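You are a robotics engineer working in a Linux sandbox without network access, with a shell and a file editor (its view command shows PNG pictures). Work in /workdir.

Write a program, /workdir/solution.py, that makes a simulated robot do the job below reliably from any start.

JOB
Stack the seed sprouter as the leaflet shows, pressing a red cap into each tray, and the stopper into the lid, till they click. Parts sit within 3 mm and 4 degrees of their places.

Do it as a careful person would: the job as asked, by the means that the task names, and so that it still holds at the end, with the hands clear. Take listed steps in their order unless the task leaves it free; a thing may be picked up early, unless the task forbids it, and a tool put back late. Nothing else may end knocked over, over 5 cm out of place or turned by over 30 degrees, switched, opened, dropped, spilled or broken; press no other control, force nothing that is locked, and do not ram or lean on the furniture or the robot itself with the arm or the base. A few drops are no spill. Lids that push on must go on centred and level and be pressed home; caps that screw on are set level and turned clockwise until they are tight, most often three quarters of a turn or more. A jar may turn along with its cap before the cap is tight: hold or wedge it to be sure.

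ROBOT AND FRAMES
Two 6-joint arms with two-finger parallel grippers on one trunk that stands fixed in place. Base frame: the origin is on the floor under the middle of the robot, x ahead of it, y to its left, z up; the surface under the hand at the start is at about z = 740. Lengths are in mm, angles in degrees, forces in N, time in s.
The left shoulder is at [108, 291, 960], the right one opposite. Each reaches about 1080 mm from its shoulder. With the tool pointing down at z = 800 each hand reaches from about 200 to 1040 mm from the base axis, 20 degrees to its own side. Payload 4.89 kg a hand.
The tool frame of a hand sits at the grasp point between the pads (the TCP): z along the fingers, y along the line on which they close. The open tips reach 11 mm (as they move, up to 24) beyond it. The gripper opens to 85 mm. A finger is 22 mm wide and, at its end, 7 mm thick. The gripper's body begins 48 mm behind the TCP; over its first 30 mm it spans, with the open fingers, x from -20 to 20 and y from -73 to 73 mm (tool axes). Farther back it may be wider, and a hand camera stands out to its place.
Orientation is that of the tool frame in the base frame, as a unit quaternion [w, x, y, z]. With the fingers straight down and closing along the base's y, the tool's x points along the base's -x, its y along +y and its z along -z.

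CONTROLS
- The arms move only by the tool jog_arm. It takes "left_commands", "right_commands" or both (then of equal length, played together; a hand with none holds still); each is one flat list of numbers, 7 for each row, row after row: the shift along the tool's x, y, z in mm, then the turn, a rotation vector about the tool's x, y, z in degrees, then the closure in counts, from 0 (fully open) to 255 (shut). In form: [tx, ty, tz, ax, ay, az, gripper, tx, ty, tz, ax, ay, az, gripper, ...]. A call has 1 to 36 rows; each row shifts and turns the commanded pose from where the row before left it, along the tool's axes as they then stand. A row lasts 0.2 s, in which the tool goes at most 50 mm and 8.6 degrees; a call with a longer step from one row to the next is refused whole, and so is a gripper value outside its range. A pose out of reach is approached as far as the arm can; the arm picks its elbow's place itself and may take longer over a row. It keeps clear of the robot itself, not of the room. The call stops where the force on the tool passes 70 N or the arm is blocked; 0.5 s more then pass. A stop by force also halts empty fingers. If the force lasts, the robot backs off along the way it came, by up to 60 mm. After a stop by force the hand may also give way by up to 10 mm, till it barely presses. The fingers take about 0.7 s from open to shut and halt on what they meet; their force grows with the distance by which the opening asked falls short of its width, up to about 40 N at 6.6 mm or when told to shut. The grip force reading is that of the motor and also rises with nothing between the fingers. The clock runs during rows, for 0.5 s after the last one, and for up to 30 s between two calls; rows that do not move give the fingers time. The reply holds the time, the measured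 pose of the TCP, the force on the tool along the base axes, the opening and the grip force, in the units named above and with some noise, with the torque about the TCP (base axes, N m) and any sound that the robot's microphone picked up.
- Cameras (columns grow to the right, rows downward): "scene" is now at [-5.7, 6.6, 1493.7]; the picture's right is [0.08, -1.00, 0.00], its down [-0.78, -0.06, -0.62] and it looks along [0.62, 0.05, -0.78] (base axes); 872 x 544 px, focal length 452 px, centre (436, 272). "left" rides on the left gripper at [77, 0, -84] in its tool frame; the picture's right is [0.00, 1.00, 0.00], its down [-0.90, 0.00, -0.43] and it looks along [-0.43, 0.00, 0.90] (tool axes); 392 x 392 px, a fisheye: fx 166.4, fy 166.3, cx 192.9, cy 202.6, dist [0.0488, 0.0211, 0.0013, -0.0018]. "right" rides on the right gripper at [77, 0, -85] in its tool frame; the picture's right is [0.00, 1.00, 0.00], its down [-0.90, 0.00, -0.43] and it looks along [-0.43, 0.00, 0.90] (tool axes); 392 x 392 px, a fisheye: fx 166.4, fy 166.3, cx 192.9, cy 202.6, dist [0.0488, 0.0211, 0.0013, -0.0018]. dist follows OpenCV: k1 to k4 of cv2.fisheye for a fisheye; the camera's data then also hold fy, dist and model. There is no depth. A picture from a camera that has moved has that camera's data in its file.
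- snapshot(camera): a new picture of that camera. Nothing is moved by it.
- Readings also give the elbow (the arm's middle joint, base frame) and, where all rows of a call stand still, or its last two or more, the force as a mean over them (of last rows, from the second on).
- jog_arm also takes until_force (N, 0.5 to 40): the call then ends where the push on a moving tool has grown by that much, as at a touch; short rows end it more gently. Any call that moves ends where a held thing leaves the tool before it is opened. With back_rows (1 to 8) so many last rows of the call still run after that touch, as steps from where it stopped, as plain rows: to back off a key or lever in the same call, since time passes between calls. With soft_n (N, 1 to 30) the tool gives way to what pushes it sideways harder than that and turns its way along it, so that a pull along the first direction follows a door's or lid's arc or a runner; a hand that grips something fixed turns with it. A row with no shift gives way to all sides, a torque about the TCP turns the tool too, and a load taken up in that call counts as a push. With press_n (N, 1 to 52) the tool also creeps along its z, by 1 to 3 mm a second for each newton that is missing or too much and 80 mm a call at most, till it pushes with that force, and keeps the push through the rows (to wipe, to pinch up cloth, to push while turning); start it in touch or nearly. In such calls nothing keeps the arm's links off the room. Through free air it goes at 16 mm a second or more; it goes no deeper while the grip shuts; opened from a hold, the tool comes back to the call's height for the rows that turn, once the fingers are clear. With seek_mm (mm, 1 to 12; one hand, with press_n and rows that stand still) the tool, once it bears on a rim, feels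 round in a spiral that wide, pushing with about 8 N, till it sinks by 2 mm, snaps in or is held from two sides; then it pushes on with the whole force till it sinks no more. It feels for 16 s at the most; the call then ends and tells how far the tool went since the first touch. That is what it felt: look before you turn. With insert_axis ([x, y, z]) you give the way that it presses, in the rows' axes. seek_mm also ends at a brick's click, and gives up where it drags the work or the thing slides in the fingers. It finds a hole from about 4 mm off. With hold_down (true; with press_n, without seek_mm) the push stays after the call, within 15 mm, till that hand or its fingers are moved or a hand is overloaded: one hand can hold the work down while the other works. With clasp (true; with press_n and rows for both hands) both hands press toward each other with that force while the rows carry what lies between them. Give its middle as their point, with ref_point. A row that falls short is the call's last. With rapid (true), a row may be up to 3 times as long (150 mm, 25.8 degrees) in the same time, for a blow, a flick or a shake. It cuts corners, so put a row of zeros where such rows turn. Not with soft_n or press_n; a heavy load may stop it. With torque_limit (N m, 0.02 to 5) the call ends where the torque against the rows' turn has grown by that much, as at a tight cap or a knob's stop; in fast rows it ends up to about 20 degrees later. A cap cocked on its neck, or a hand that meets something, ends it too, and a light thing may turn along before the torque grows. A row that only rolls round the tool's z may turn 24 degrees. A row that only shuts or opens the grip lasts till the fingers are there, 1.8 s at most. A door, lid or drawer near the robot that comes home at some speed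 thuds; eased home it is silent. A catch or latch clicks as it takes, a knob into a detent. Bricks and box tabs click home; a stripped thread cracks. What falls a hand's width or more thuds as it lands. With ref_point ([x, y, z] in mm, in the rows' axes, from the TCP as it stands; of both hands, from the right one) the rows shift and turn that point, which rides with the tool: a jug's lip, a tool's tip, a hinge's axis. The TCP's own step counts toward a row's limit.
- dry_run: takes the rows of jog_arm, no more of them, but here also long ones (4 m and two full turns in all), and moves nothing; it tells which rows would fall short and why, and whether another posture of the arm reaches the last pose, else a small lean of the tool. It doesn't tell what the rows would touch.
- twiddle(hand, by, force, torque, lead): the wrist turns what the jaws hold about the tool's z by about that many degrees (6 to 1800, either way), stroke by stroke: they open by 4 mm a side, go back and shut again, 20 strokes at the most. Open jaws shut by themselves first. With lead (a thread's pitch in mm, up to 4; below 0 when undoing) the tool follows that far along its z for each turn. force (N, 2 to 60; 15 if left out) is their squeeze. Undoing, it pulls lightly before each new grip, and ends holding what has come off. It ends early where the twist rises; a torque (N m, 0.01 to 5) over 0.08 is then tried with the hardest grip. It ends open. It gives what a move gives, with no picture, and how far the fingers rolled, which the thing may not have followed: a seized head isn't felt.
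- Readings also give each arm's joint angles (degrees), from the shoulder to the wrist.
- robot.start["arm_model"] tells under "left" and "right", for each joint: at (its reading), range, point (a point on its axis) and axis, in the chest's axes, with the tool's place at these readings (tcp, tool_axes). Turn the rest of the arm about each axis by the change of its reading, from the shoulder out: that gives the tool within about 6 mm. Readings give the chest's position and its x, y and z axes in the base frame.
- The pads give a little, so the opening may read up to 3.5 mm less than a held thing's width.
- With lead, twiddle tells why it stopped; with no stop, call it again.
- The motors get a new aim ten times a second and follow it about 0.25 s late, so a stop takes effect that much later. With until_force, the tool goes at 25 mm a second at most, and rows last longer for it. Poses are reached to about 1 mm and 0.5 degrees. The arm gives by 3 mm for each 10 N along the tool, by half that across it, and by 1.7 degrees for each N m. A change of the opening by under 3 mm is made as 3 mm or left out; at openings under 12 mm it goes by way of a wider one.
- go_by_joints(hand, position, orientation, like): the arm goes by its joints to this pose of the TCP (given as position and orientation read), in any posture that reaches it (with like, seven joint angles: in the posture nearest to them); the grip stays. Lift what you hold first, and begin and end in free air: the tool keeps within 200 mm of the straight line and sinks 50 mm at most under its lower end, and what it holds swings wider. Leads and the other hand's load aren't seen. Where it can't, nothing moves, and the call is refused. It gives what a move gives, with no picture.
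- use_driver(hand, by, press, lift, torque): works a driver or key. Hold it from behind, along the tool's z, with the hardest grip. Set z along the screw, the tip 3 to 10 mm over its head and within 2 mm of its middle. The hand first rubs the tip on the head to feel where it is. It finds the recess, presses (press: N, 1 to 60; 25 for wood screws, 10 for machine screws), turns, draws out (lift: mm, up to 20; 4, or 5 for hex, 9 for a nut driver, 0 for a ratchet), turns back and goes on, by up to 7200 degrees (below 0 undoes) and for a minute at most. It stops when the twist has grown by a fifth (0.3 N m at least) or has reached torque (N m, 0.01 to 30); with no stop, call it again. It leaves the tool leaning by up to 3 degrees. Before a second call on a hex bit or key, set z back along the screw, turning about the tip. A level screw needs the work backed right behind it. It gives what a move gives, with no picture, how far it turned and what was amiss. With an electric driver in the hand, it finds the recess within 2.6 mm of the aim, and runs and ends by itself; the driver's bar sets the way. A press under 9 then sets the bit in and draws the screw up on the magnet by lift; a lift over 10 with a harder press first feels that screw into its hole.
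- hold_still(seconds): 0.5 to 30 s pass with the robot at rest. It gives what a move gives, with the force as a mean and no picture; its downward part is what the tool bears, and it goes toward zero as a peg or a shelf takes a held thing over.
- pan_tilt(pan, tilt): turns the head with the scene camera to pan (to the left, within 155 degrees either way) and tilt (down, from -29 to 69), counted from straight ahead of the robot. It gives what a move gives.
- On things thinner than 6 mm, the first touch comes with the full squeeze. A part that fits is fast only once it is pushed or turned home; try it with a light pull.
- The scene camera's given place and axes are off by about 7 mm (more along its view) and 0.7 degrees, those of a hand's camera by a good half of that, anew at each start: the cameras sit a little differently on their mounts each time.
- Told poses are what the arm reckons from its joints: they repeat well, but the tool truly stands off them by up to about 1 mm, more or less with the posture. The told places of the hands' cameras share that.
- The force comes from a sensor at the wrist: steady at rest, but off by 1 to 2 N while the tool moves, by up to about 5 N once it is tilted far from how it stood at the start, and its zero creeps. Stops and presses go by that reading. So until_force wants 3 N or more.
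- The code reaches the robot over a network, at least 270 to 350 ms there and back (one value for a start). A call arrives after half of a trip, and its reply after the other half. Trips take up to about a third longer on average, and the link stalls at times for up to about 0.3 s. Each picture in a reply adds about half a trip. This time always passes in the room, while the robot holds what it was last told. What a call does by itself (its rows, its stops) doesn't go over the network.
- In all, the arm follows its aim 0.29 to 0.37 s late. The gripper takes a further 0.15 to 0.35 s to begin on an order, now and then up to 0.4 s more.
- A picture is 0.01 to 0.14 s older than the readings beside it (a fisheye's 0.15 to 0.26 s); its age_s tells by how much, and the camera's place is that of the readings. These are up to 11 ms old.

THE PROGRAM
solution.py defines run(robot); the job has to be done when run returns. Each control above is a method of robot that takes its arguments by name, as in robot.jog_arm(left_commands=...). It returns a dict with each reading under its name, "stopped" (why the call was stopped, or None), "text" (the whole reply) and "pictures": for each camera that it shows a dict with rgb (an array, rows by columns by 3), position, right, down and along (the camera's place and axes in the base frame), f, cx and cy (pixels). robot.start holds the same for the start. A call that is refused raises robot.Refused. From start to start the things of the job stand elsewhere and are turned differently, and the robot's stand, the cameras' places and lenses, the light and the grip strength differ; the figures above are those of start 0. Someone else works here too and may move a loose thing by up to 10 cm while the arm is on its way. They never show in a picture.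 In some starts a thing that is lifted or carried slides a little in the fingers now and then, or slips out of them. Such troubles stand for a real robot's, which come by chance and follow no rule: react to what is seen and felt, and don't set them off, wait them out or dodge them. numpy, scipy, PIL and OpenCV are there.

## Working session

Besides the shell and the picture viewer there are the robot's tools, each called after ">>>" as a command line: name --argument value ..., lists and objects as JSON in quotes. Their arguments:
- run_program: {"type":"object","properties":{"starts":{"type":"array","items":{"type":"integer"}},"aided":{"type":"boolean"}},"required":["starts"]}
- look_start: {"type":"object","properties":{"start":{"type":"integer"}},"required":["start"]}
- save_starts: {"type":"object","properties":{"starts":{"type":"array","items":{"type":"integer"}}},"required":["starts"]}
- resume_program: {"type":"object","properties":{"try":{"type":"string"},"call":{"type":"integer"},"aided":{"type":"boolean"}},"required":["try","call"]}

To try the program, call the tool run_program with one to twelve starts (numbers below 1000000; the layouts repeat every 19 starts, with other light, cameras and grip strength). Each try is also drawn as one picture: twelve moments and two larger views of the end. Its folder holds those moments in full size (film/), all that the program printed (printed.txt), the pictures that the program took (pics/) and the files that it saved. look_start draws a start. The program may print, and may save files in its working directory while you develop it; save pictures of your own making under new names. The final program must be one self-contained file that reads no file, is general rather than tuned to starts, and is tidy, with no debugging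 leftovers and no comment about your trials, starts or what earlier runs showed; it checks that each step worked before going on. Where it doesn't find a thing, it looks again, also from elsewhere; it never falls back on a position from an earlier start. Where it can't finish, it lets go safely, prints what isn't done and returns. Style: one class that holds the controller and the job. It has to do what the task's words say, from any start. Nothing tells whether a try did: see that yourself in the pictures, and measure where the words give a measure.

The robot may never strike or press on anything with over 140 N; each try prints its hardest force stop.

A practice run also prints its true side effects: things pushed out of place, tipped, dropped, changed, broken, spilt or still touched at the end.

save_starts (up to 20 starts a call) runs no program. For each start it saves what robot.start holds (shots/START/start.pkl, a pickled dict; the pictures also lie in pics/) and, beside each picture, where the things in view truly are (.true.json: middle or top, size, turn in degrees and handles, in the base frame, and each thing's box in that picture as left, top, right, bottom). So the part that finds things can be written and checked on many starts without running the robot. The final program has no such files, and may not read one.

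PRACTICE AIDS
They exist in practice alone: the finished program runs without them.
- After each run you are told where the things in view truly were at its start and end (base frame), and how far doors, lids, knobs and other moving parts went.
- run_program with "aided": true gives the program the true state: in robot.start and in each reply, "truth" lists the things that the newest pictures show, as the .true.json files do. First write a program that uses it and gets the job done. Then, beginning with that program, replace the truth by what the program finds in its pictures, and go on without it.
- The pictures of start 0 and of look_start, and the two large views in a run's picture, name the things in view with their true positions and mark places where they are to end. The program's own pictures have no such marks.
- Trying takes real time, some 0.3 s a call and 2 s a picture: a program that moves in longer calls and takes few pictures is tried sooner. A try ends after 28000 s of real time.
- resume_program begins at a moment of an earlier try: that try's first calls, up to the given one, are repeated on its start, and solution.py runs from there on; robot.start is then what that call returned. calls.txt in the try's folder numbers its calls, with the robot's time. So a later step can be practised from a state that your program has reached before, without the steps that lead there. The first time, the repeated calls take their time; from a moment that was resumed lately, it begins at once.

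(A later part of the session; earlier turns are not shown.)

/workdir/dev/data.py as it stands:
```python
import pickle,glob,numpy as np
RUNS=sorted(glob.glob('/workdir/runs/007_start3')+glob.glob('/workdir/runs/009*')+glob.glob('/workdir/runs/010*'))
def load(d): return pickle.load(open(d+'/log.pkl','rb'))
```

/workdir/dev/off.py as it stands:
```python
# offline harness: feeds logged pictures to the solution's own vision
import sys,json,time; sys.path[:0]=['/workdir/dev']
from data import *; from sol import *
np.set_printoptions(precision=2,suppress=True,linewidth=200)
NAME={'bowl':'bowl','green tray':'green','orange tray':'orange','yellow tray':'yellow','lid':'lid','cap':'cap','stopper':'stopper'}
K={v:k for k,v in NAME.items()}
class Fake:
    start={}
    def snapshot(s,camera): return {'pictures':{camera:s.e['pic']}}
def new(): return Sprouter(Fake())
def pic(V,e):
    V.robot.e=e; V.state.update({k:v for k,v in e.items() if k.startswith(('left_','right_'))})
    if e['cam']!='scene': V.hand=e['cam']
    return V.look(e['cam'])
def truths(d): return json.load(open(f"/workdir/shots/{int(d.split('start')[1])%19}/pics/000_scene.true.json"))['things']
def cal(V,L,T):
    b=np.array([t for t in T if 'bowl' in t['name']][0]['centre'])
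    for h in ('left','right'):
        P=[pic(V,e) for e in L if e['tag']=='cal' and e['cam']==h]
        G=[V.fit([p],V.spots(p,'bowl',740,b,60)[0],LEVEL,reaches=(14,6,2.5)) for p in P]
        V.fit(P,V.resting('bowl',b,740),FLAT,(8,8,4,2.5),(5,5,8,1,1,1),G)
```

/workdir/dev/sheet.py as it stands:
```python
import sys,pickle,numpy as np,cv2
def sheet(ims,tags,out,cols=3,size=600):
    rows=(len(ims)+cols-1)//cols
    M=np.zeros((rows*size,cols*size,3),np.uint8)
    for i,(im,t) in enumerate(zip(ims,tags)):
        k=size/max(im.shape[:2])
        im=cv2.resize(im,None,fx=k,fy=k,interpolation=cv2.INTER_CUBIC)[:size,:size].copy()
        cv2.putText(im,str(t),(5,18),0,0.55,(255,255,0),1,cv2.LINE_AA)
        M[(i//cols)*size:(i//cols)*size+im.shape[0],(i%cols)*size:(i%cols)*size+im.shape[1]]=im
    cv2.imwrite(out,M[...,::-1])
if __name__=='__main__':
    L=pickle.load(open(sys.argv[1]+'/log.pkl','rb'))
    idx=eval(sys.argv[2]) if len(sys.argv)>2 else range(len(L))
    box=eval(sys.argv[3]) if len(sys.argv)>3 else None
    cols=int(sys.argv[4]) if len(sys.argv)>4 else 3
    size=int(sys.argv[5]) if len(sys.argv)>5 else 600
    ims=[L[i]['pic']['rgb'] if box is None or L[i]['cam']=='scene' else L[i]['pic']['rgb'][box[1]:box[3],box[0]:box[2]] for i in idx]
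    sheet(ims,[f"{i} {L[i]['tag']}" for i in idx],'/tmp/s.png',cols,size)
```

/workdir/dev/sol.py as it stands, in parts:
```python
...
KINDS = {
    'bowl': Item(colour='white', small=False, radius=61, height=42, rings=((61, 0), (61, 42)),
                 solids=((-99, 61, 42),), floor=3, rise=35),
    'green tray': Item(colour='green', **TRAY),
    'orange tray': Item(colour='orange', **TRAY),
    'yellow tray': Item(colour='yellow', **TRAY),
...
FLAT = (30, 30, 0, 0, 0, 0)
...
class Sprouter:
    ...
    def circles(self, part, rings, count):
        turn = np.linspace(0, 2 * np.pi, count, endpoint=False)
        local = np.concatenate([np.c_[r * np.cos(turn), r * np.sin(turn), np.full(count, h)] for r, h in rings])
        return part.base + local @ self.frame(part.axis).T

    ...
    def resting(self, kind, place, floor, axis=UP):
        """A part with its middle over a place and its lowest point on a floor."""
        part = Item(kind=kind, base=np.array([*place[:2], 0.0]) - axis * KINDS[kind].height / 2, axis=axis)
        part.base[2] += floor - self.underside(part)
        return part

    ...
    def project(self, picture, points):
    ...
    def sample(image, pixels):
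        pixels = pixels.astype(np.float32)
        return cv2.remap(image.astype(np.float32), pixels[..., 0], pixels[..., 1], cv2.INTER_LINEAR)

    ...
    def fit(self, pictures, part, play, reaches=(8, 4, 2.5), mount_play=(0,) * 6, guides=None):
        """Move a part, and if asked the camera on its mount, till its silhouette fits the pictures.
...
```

View /tmp/s.png

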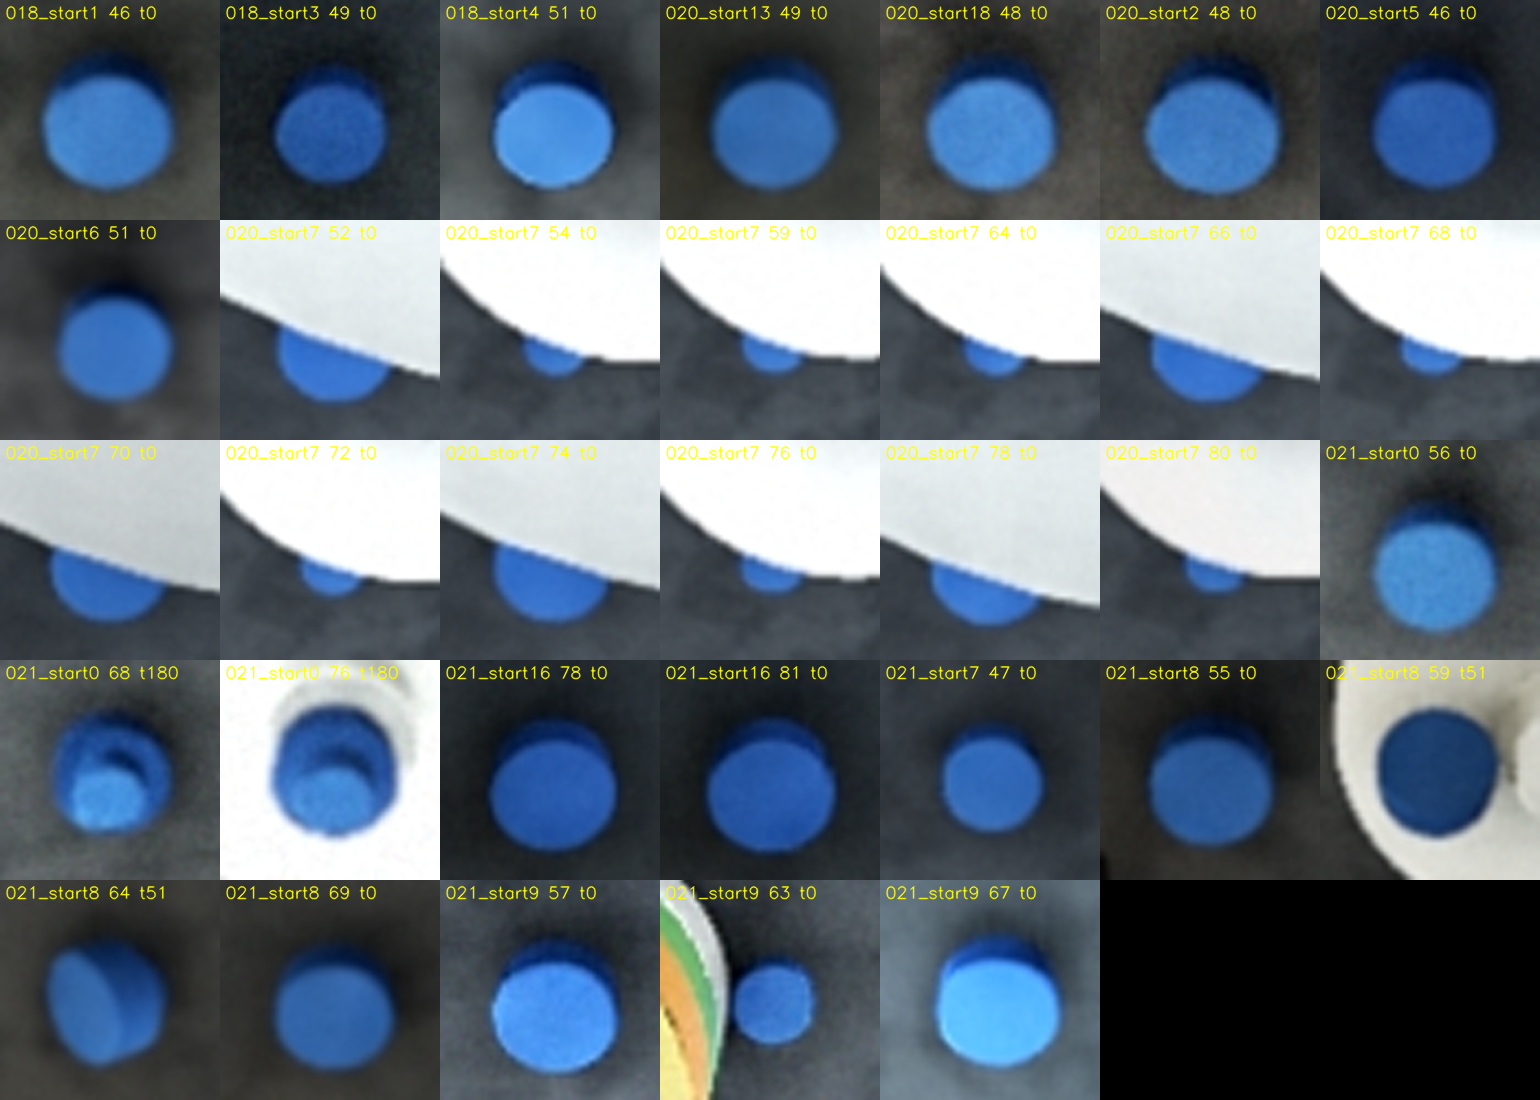

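```bash
cd /workdir; cat > /tmp/a.py <<'E'
import sys; sys.path.insert(0,'/workdir/dev')
from off import *
from sheet import sheet
import pickle,glob
def even(V,p,part,share=0.7):
    sh=KINDS[part.kind]
    pts=V.circles(part,[(s*share*sh.radius,sh.height) for s in (0.2,0.5,0.8,1)],12)
    b=V.sample(p.high,V.project(p,pts)[None])
    return np.percentile(b,10)/np.percentile(b,90)
res={}
for run in sorted(glob.glob('runs/0[12][0189]_*')):
    try: L=pickle.load(open(run+'/log.pkl','rb'))
    except Exception as e: continue
    for i,e in enumerate(L):
        for kind in ('stopper','cap'):
          if e['tag'] in('locate '+kind,'locate/examine '+kind) and e.get('truth'):
            t=[t for t in e['truth'] if kind in t['name']]
            if not t: continue
            P=np.array(e[e['cam']+'_position'])
            t=min(t,key=lambda t:np.linalg.norm(np.array(t['centre'])-P))
            if np.hypot(*(np.array(t['centre'])-P)[:2])>30 or t['tilt'] not in (0,180): continue
            V=new(); V.mount[e['cam']]=e['mount']; p=pic(V,e)
            part=V.fit([p],V.resting(kind,np.array(t['centre']),t['foot_top_z'][0]),FLAT)
            if part.match<0.5: continue
            res.setdefault((kind,t['tilt']),[]).append((round(even(V,p,part),2),round(part.match,2),run[5:],i))
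for k,v in res.items():
    v.sort(); print(k,len(v),v[:8],v[-3:])
E
python3 /tmp/a.py; python3 dev/sheet.py runs/021_start17 "[66,67,68,69,70,75,76,77,78]" "(136,130,256,250)" 3 400
```

```text
('cap', 0) 58 [(np.float32(0.91), 0.68, '021_start0', 34), (np.float32(0.91), 0.79, '021_start0', 36), (np.float32(0.92), 0.65, '021_start16', 21), (np.float32(0.92), 0.74, '021_start0', 33), (np.float32(0.95), 0.63, '021_start16', 20), (np.float32(0.95), 0.87, '021_start0', 19), (np.float32(0.95), 0.92, '020_start7', 41), (np.float32(0.95), 0.93, '021_start16', 16)] [(np.float32(0.98), 0.93, '020_start7', 31), (np.float32(0.98), 0.96, '021_start17', 53), (np.float32(0.99), 0.84, '020_start18', 18)]
('stopper', 0) 17 [(np.float32(0.91), 0.91, '021_start9', 63), (np.float32(0.92), 0.94, '021_start16', 78), (np.float32(0.93), 0.89, '018_start3', 49), (np.float32(0.93), 0.91, '021_start16', 81), (np.float32(0.95), 0.92, '021_start0', 56), (np.float32(0.96), 0.89, '020_start2', 48), (np.float32(0.96), 0.92, '020_start18', 48), (np.float32(0.96), 0.94, '018_start1', 46)] [(np.float32(0.97), 0.95, '020_start5', 46), (np.float32(0.97), 0.95, '021_start8', 69), (np.float32(0.99), 0.8, '021_start9', 67)]
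('stopper', 180) 5 [(np.float32(0.6), 0.77, '021_start0', 78), (np.float32(0.61), 0.79, '021_start0', 68), (np.float32(0.62), 0.89, '021_start0', 77), (np.float32(0.66), 0.88, '021_start0', 76), (np.float32(0.72), 0.86, '021_start0', 79)] [(np.float32(0.62), 0.89, '021_start0', 77), (np.float32(0.66), 0.88, '021_start0', 76), (np.float32(0.72), 0.86, '021_start0', 79)]
```

View /tmp/s.png

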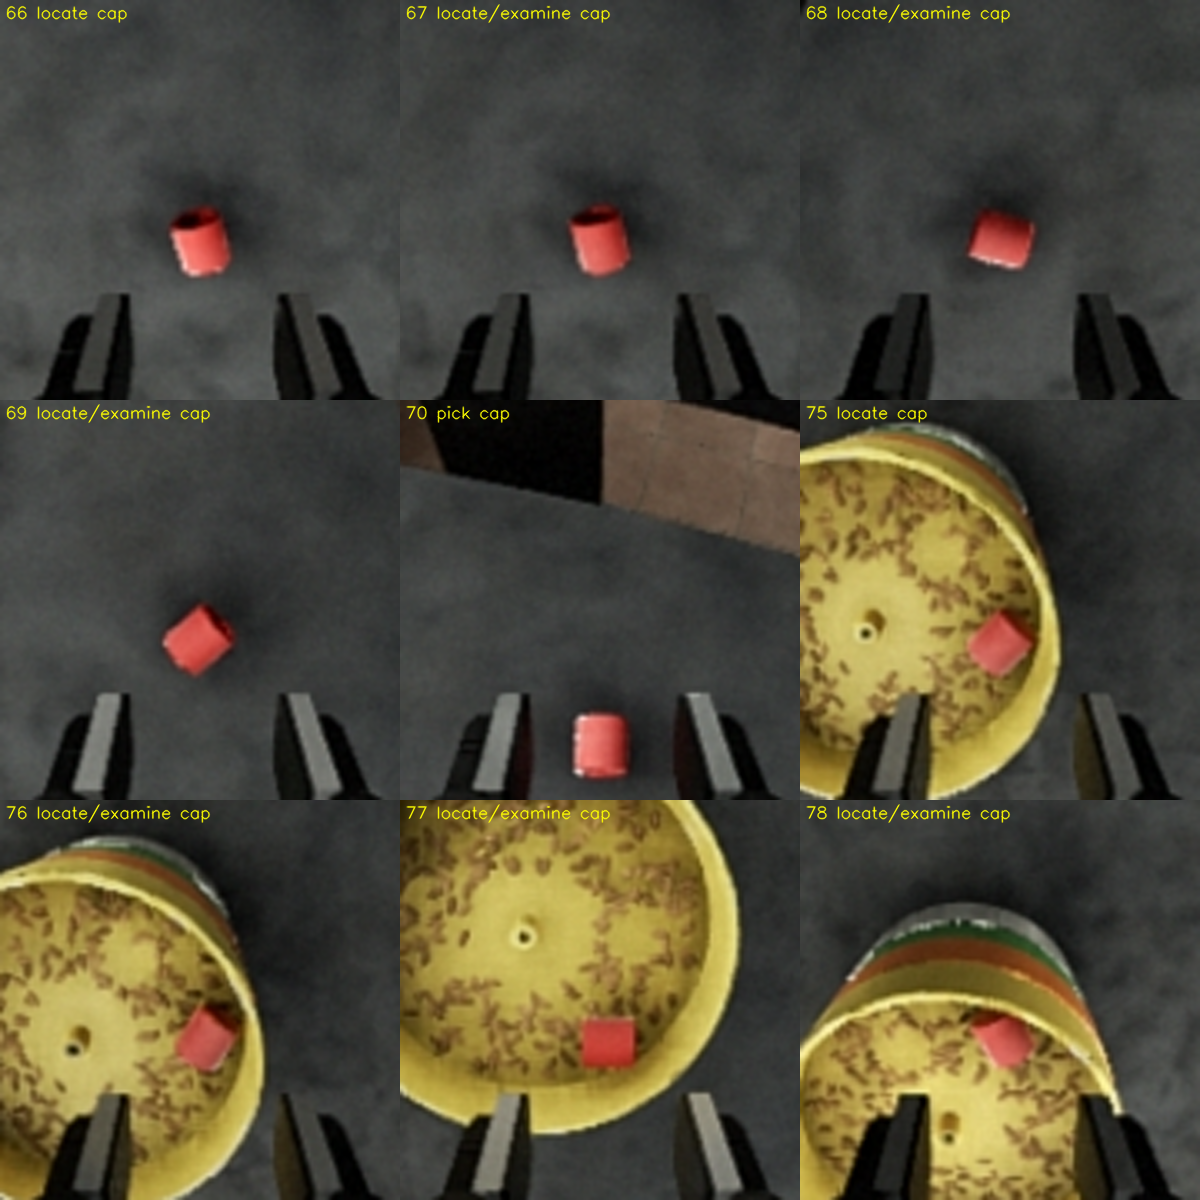

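```bash
cd /workdir; grep -v '      p ' runs/021_start9/log.txt | grep -v '      fit' | cut -c1-230 | tail -42; cat runs/021_start9/printed.txt
```

```text
 550.9 #57 l locate(stopper) -> <stopper [573.6 323.5 740. ] ax [0.0, 0.0, 1.0] m 0.94> true [573.0, 323.0, 750.0] tilt 0 [740.0, 761.0]
 550.9 #57 l choose_grasp(<stopper [573.6 323.5 740. ] ax [0.0, 0.0, 1.0] m 0.94>) -> ([573.6 323.5 775. ], R(yaw -0 lean 0), 0) clear 89 slack 392
 563.5 #58 l touch(30.00) -> False at [573.3 323.6 774. ] F [0.3 0.1 1.4]
 568.1 #58 l pick(<stopper [573.6 323.5 740. ] ax [0.0, 0.0, 1.0] m 0.94>) -> 0 w 26.9 load <stopper [-0.2  0.  34.2] ax [-0.0, 0.0, -1.0] m 0.00> is [572.7 323.9 910.7] true [573.0, 324.0, 921.0] tilt 0 [911.0, 932.0]
 568.1 #58 l facing(0) -> R(yaw -0 lean 0) 
 571.3 #59 l sight_stack(R(yaw -0 lean 0)) -> pic centre [578.6 100.2] true [579.0, 100.0, 876.0] tilt 0 [862.0, 889.0]
   DROP stopper [656.   99.7 945.2]
 577.0 put_in RAISED the stopper slipped out of the fingers
 581.5 #60 l recover() -> None 
 588.2 #62 l search(stopper) -> None 
 592.5 #63 l stands(pic, <stopper [656.2 100.  740. ] ax [0.0, 0.0, 1.0] m 0.91>) -> True shade 0.94
 592.5 #63 l locate(stopper) -> <stopper [656.2 100.  740. ] ax [0.0, 0.0, 1.0] m 0.91> true [656.0, 100.0, 750.0] tilt 0 [740.0, 761.0]
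 592.5 #63 l choose_grasp(<stopper [656.2 100.  740. ] ax [0.0, 0.0, 1.0] m 0.91>) -> ([673.3 100.  777.2], R(yaw -0 lean -30), 30) clear 16 slack 98
 607.6 #64 l touch(30.66) -> False at [673.5  99.8 775.8] F [0.3 0.1 1.8]
 612.3 #64 l pick(<stopper [656.2 100.  740. ] ax [0.0, 0.0, 1.0] m 0.91>) -> 30 w 26.9 load <stopper [-3.6 -0.  38.7] ax [0.5, 0.0, -0.87] m 0.00> is [658.8  99.8 911.7] true [658.0, 100.0, 922.0] tilt 1 [912.0, 933.0]
 612.3 #64 l facing(30) -> R(yaw -0 lean -30) 
 614.1 #65 l sight_stack(R(yaw -0 lean -30)) -> pic centre [579.5 100.4] true [579.0, 100.0, 876.0] tilt 0 [862.0, 889.0]
 614.1 #65 l check_load(pic) -> None w 26.9 load <stopper [-10.8  -0.   50.9] ax [0.5, 0.0, -0.87] m 0.00> is [586.5 100.1 896.9] true [585.0, 100.0, 922.0] tilt 1 [911.0, 933.0]
 623.5 #65 l touch(26.80, 4) -> False at [594.6 100.4 922.4] F [0.6 0.3 1.7]
 637.7 #65 l touch(30) -> False at [626.5 -89.5 778.5] F [ 0.4 -0.5  2.2]
 640.7 #65 l set_aside(30.00) -> None 
 645.9 #66 l recover() -> None 
 653.8 #67 r stands(pic, <stopper [608.2 -90.6 740. ] ax [0.0, 0.0, 1.0] m 0.80>) -> True shade 0.99
 653.8 #67 r locate(stopper) -> <stopper [608.2 -90.6 740. ] ax [0.0, 0.0, 1.0] m 0.80> true [609.0, -91.0, 750.0] tilt 0 [740.0, 761.0]
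 653.8 #67 r choose_grasp(<stopper [608.2 -90.6 740. ] ax [0.0, 0.0, 1.0] m 0.80>) -> ([608.2 -90.6 775. ], R(yaw -0 lean 0), 0) clear 57 slack 274
 666.2 #68 r touch(29.90) -> False at [607.7 -90.4 775. ] F [-0.1 -0.2  0. ]
 670.2 #68 r pick(<stopper [608.2 -90.6 740. ] ax [0.0, 0.0, 1.0] m 0.80>) -> 0 w 26.9 load <stopper [-0.4  0.  35.2] ax [-0.0, 0.0, -1.0] m 0.00> is [608.2 -91.6 910.6] true [609.0, -92.0, 921.0] tilt 1 [910.0, 932.0]
 670.2 #68 r facing(0) -> R(yaw -0 lean 0) 
 673.0 #69 r sight_stack(R(yaw -0 lean 0)) -> pic centre [577.  100.5] true [579.0, 100.0, 876.0] tilt 0 [862.0, 889.0]
 673.0 #69 r check_load(pic) -> None w 26.9 load <stopper [-0.4  0.  35.2] ax [-0.0, 0.0, -1.0] m 0.00> is [657.  101.  910.7] true [658.0, 101.0, 921.0] tilt 1 [911.0, 932.0]
 684.5 #69 r touch(25.90, 4) -> True at [577.1 101.1 917.3] F [-0.6 -0.1  0.3]
 686.3 #69 r touch(7.90, 6) -> True at [577.2 101.2 917.3] F [-0.4  0.1  0.9]
 689.1 #69 r put_in(R(yaw -0 lean 0)) -> None 
 689.1 #69 r facing() -> R(yaw -0 lean 0) 
 700.7 #69 r touch(18) -> True at [576.7 100.3 927. ] F [-0.2  0.2  0.2]
   HEARD snap 704.6 press
 707.5 #69 r press(stopper, R(yaw -0 lean 0), 3) -> None 
 707.5 #69 r press_home(stopper, R(yaw -0 lean 0), 3) -> None centre [577.  100.5] true [579.0, 101.0, 876.0] tilt 0 [862.0, 889.0]
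 707.5 #69 r facing() -> R(yaw -0 lean 0) 
 709.1 #70 r sight_stack(R(yaw -0 lean 0)) -> pic centre [577.9 101.4] true [579.0, 101.0, 876.0] tilt 0 [862.0, 889.0]
 709.1 #70 r offset() -> [-0.9  1.1] 
 711.0 #71 r check_top(R(yaw -0 lean 0)) -> None centre [577.9 101.4] true [579.0, 101.0, 876.0] tilt 0 [862.0, 889.0]
Trying again: the cap slipped out of the fingers
Trying again: the yellow tray slipped out of the fingers
Trying again: the cap slipped out of the fingers
Trying again: the stopper slipped out of the fingers
solution.py:236: RuntimeWarning: divide by zero encountered in divide
  return self.jog([[*(np.array(vector) / count @ self.pose()[1]), 0, 0, 0]] * count, **options)
solution.py:236: RuntimeWarning: invalid value encountered in divide
  return self.jog([[*(np.array(vector) / count @ self.pose()[1]), 0, 0, 0]] * count, **options)
Trying again: commands must be a list of 7 to 252 entries
The sprouter is stacked.
```

```bash
cd /workdir; grep -v '      p ' runs/021_start17/log.txt | grep -v '      fit' | grep -n -E 'cap|DROP|HEARD|STOP' | cut -c1-230 | sed -n 1,75p
```

```text
10:   DROP green tray [706.   50.7 842.7]
30: 152.3 #23 l stands(pic, <cap [537.7  78.6 740. ] ax [0.0, 0.0, 1.0] m 0.84>) -> True shade 0.99
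31: 152.3 #23 l locate(cap) -> <cap [537.7  78.6 740. ] ax [0.0, 0.0, 1.0] m 0.84> true [537.0, 79.0, 748.0] tilt 0 [740.0, 757.0]
32: 152.3 #23 l choose_grasp(<cap [537.7  78.6 740. ] ax [0.0, 0.0, 1.0] m 0.84>) -> ([537.7  78.6 770. ], R(yaw -0 lean 0), 0) clear 17 slack 328
34: 171.6 #24 l pick(<cap [537.7  78.6 740. ] ax [0.0, 0.0, 1.0] m 0.84>) -> 0 w 15.7 load <cap [ 0.   0.  28.9] ax [-0.0, 0.0, -1.0] m 0.00> is [537.7  77.7 833.7] true [537.0, 77.0, 842.0] tilt 0 [834.0, 851.0]
37: 174.2 #25 l check_load(pic) -> None w 15.7 load <cap [ 0.   0.  28.9] ax [-0.0, 0.0, -1.0] m 0.00> is [707.1  50.1 832. ] true [707.0, 50.0, 841.0] tilt 0 [832.0, 849.0]
43:   HEARD snap 206.3 press
44:   STOP stopped in row 4 (left hand): the held thing left the tool; the commanded pose is now the measured one
45: 209.5 #25 l press(cap, R(yaw -0 lean 0), 0) -> None 
46: 209.5 #25 l press_home(cap, R(yaw -0 lean 0), 0) -> None centre [629.7  49.4] true [629.0, 49.0, 793.0] tilt 0 [775.0, 811.0]
67: 268.9 #33 r stands(pic, <cap [ 737.  -107.1  740. ] ax [0.0, 0.0, 1.0] m 0.90>) -> True shade 0.99
68: 268.9 #33 r locate(cap) -> <cap [ 737.  -107.1  740. ] ax [0.0, 0.0, 1.0] m 0.90> true [737.0, -106.0, 748.0] tilt 0 [740.0, 757.0]
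69: 268.9 #33 r choose_grasp(<cap [ 737.  -107.1  740. ] ax [0.0, 0.0, 1.0] m 0.90>) -> ([ 737.  -107.1  770. ], R(yaw -0 lean 0), 0) clear 31 slack 168
71: 284.3 #34 r pick(<cap [ 737.  -107.1  740. ] ax [0.0, 0.0, 1.0] m 0.90>) -> 0 w 15.9 load <cap [ 0.6  0.  29.8] ax [-0.0, 0.0, -1.0] m 0.00> is [ 736.7 -107.6  861.6] true [736.0, -107.0, 870.0] tilt 0 [862.0, 879.0]
72:   DROP cap [ 736.9 -107.2  799.9]
74: 300.1 #36 r stands(pic, <cap [738.6 -83.  740. ] ax [0.0, 0.0, 1.0] m 0.37>) -> False shade 0.93
75: 310.2 #39 r closed_end((pic, pic, pic), <cap [739.9 -91.7 747.8] ax [0.22, 0.98, 0.0] m 0.85>) -> 0.05 
76: 310.2 #39 r examine(<cap [738.6 -83.  740. ] ax [0.0, 0.0, 1.0] m 0.37>) -> <cap [739.9 -91.7 747.8] ax [0.22, 0.98, 0.0] m 0.85> true [742.0, -83.0, 748.0] tilt 90 [738.0, 758.0]
77: 310.2 #39 r locate(cap) -> <cap [739.9 -91.7 747.8] ax [0.22, 0.98, 0.0] m 0.85> true [742.0, -83.0, 748.0] tilt 90 [738.0, 758.0]
78: 310.2 #39 r choose_grasp(<cap [739.9 -91.7 747.8] ax [0.22, 0.98, 0.0] m 0.85>) -> ([741.8 -83.4 766. ], R(yaw -13 lean 0), 0) clear 17 slack 154
80: 330.7 #40 r pick(<cap [739.9 -91.7 747.8] ax [0.22, 0.98, 0.0] m 0.85>) -> 0 w 16.7 load <cap [ 0.4 -8.5 17. ] ax [-0.0, 1.0, -0.0] m 0.00> is [739.2 -92.  871. ] true [741.0, -84.0, 871.0] tilt 91 [861.0, 881.0]
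83: 354.5 #41 l stands(pic, <cap [437.3 100.  740. ] ax [0.0, 0.0, 1.0] m 0.43>) -> False shade 0.97
84: 364.9 #44 l closed_end((pic, pic, pic), <cap [438.6 108.7 748.2] ax [0.01, -1.0, 0.0] m 0.87>) -> -0.08 
85: 364.9 #44 l examine(<cap [437.3 100.  740. ] ax [0.0, 0.0, 1.0] m 0.43>) -> <cap [438.8  91.7 748.2] ax [-0.01, 1.0, -0.0] m 0.87> true [439.0, 100.0, 748.0] tilt 90 [738.0, 758.0]
86: 364.9 #44 l locate(cap) -> <cap [438.8  91.7 748.2] ax [-0.01, 1.0, -0.0] m 0.87> true [439.0, 100.0, 748.0] tilt 90 [738.0, 758.0]
87: 364.9 #44 l choose_grasp(<cap [438.8  91.7 748.2] ax [-0.01, 1.0, -0.0] m 0.87>) -> ([438.5 117.4 767.1], R(yaw -89 lean 45), 45.00) clear 21 slack 526
89: 384.5 #45 l pick(<cap [438.8  91.7 748.2] ax [-0.01, 1.0, -0.0] m 0.87>) -> 45.00 w 15.9 load <cap [-4.9  0.  30.8] ax [0.71, 0.0, -0.71] m 0.00> is [438.9  92.8 870.4] true [439.0, 101.0, 870.0] tilt 90 [860.0, 880.0]
90:   STOP stopped in row 9 (left hand): the held thing left the tool; the commanded pose is now the measured one
91: 392.8 touch RAISED the cap slipped out of the fingers
92: 392.8 set_aside RAISED the cap slipped out of the fingers
94: 401.7 #47 l stands(pic, <cap [417.6 123.4 740. ] ax [0.0, 0.0, 1.0] m 0.63>) -> False shade 0.95
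95: 412.1 #50 l closed_end((pic, pic, pic), <cap [409.7 120.8 748.4] ax [0.96, 0.28, 0.0] m 0.85>) -> -0.16 
96: 412.1 #50 l examine(<cap [417.6 123.4 740. ] ax [0.0, 0.0, 1.0] m 0.63>) -> <cap [426.  125.6 748.4] ax [-0.96, -0.28, -0.0] m 0.85> true [418.0, 123.0, 748.0] tilt 90 [738.0, 758.0]
97: 412.1 #50 l locate(cap) -> <cap [426.  125.6 748.4] ax [-0.96, -0.28, -0.0] m 0.85> true [418.0, 123.0, 748.0] tilt 90 [738.0, 758.0]
98: 412.1 #50 l choose_grasp(<cap [426.  125.6 748.4] ax [-0.96, -0.28, -0.0] m 0.85>) -> ([401.4 118.4 767.2], R(yaw 16 lean 45), 45.00) clear 23 slack 537
100:   STOP stopped in row 5 (left hand): the held thing left the tool; the commanded pose is now the measured one
101: 428.9 pick RAISED the cap slipped out of the fingers
103: 440.6 #53 r stands(pic, <cap [ 644.3 -213.2  740. ] ax [0.0, 0.0, 1.0] m 0.96>) -> True shade 0.98
104: 440.6 #53 r locate(cap) -> <cap [ 644.3 -213.2  740. ] ax [0.0, 0.0, 1.0] m 0.96> true [644.0, -213.0, 748.0] tilt 0 [740.0, 757.0]
105: 440.6 #53 r choose_grasp(<cap [ 644.3 -213.2  740. ] ax [0.0, 0.0, 1.0] m 0.96>) -> ([ 644.3 -213.2  770. ], R(yaw -0 lean 0), 0) clear 57 slack 295
107: 455.8 #54 r pick(<cap [ 644.3 -213.2  740. ] ax [0.0, 0.0, 1.0] m 0.96>) -> 0 w 15.7 load <cap [-0.1  0.  29.2] ax [-0.0, 0.0, -1.0] m 0.00> is [ 643.4 -212.8  862.1] true [643.0, -213.0, 871.0] tilt 0 [862.0, 879.0]
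110: 459.3 #55 r check_load(pic) -> None w 15.7 load <cap [-0.1  0.  29.2] ax [-0.0, 0.0, -1.0] m 0.00> is [707.   50.2 860.6] true [707.0, 50.0, 869.0] tilt 0 [861.0, 878.0]
116:   HEARD snap 487.9 press
117:   STOP stopped in row 4 (right hand): the held thing left the tool; the commanded pose is now the measured one
118: 491.0 #55 r press(cap, R(yaw -0 lean 0), 1) -> None 
119: 491.0 #55 r press_home(cap, R(yaw -0 lean 0), 1) -> None centre [629.5  50. ] true [630.0, 50.0, 822.0] tilt 0 [804.0, 840.0]
130:   HEARD thud 519.7 sight_stack
131:   STOP stopped in row 5 (left hand): the held thing left the tool; the commanded pose is now the measured one
151: 583.3 #66 l stands(pic, <cap [318.9 166.3 740. ] ax [0.0, 0.0, 1.0] m 0.68>) -> False shade 0.93
152: 593.4 #69 l closed_end((pic, pic, pic), <cap [311.2 163.6 748. ] ax [0.97, 0.26, 0.0] m 0.86>) -> 0.18 
153: 593.4 #69 l examine(<cap [318.9 166.3 740. ] ax [0.0, 0.0, 1.0] m 0.68>) -> <cap [311.2 163.6 748. ] ax [0.97, 0.26, 0.0] m 0.86> true [320.0, 166.0, 748.0] tilt 90 [737.0, 758.0]
154: 593.4 #69 l locate(cap) -> <cap [311.2 163.6 748. ] ax [0.97, 0.26, 0.0] m 0.86> true [320.0, 166.0, 748.0] tilt 90 [737.0, 758.0]
155: 593.4 #69 l choose_grasp(<cap [311.2 163.6 748. ] ax [0.97, 0.26, 0.0] m 0.86>) -> ([336.  170.2 766.9], R(yaw 15 lean -45), -45.00) clear 19 slack 412
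157: 611.1 #70 l pick(<cap [311.2 163.6 748. ] ax [0.97, 0.26, 0.0] m 0.86>) -> -45.00 w 15.9 load <cap [ 5.5  0.  31.2] ax [-0.71, -0.0, -0.71] m 0.00> is [310.4 164.1 898.5] true [318.0, 166.0, 898.0] tilt 90 [887.0, 909.0]
160: 626.3 #71 l stands(pic, <cap [420.6 179.2 740. ] ax [0.0, 0.0, 1.0] m 0.94>) -> True shade 0.99
161: 626.3 #71 l locate(cap) -> <cap [420.6 179.2 740. ] ax [0.0, 0.0, 1.0] m 0.94> true [420.0, 179.0, 748.0] tilt 0 [740.0, 757.0]
162: 626.3 #71 l choose_grasp(<cap [420.6 179.2 740. ] ax [0.0, 0.0, 1.0] m 0.94>) -> ([420.6 179.2 770. ], R(yaw -0 lean 0), 0) clear 57 slack 483
164: 641.8 #72 l pick(<cap [420.6 179.2 740. ] ax [0.0, 0.0, 1.0] m 0.94>) -> 0 w 15.9 load <cap [-0.  -0.  29.5] ax [-0.0, 0.0, -1.0] m 0.00> is [420.4 179.5 892. ] true [420.0, 179.0, 900.0] tilt 0 [892.0, 909.0]
167:   DROP cap [629.8  91.8 919.8]
168: 653.4 put_in RAISED the cap slipped out of the fingers
170: 661.4 #75 l stands(pic, <cap [612.2  87.4 844. ] ax [0.0, 0.0, 1.0] m 0.52>) -> False shade 0.97
171: 671.7 #78 l closed_end((pic, pic, pic), <cap [602.6  90.3 852.9] ax [0.99, -0.16, 0.0] m 0.61>) -> 0.01 
172: 671.7 #78 l examine(<cap [612.2  87.4 844. ] ax [0.0, 0.0, 1.0] m 0.52>) -> <cap [602.6  90.3 852.9] ax [0.99, -0.16, 0.0] m 0.61> true [611.0, 89.0, 852.0] tilt 90 [841.0, 862.0]
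173: 671.7 #78 l locate(cap) -> <cap [602.6  90.3 852.9] ax [0.99, -0.16, 0.0] m 0.61> true [611.0, 89.0, 852.0] tilt 90 [841.0, 862.0]
174: 671.7 choose_grasp RAISED there is no room to take the cap
175: 671.7 pick RAISED there is no room to take the cap
177: 680.8 #80 l stands(pic, <cap [612.1  87.8 844. ] ax [0.0, 0.0, 1.0] m 0.51>) -> False shade 0.96
178: 691.0 #83 l closed_end((pic, pic, pic), <cap [602.7  90.  853.8] ax [0.99, -0.16, 0.0] m 0.60>) -> 0.03 
179: 691.0 #83 l examine(<cap [612.1  87.8 844. ] ax [0.0, 0.0, 1.0] m 0.51>) -> <cap [602.7  90.  853.8] ax [0.99, -0.16, 0.0] m 0.60> true [611.0, 89.0, 852.0] tilt 90 [841.0, 862.0]
180: 691.0 #83 l locate(cap) -> <cap [602.7  90.  853.8] ax [0.99, -0.16, 0.0] m 0.60> true [611.0, 89.0, 852.0] tilt 90 [841.0, 862.0]
181: 691.0 choose_grasp RAISED there is no room to take the cap
182: 691.0 pick RAISED there is no room to take the cap
184: 700.4 #85 l stands(pic, <cap [612.1  87.7 844. ] ax [0.0, 0.0, 1.0] m 0.53>) -> False shade 0.94
185: 710.8 #88 l closed_end((pic, pic, pic), <cap [602.5  90.2 852.9] ax [0.99, -0.16, 0.0] m 0.57>) -> 0.07 
186: 710.8 #88 l examine(<cap [612.1  87.7 844. ] ax [0.0, 0.0, 1.0] m 0.53>) -> <cap [602.5  90.2 852.9] ax [0.99, -0.16, 0.0] m 0.57> true [611.0, 89.0, 852.0] tilt 90 [841.0, 862.0]
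```

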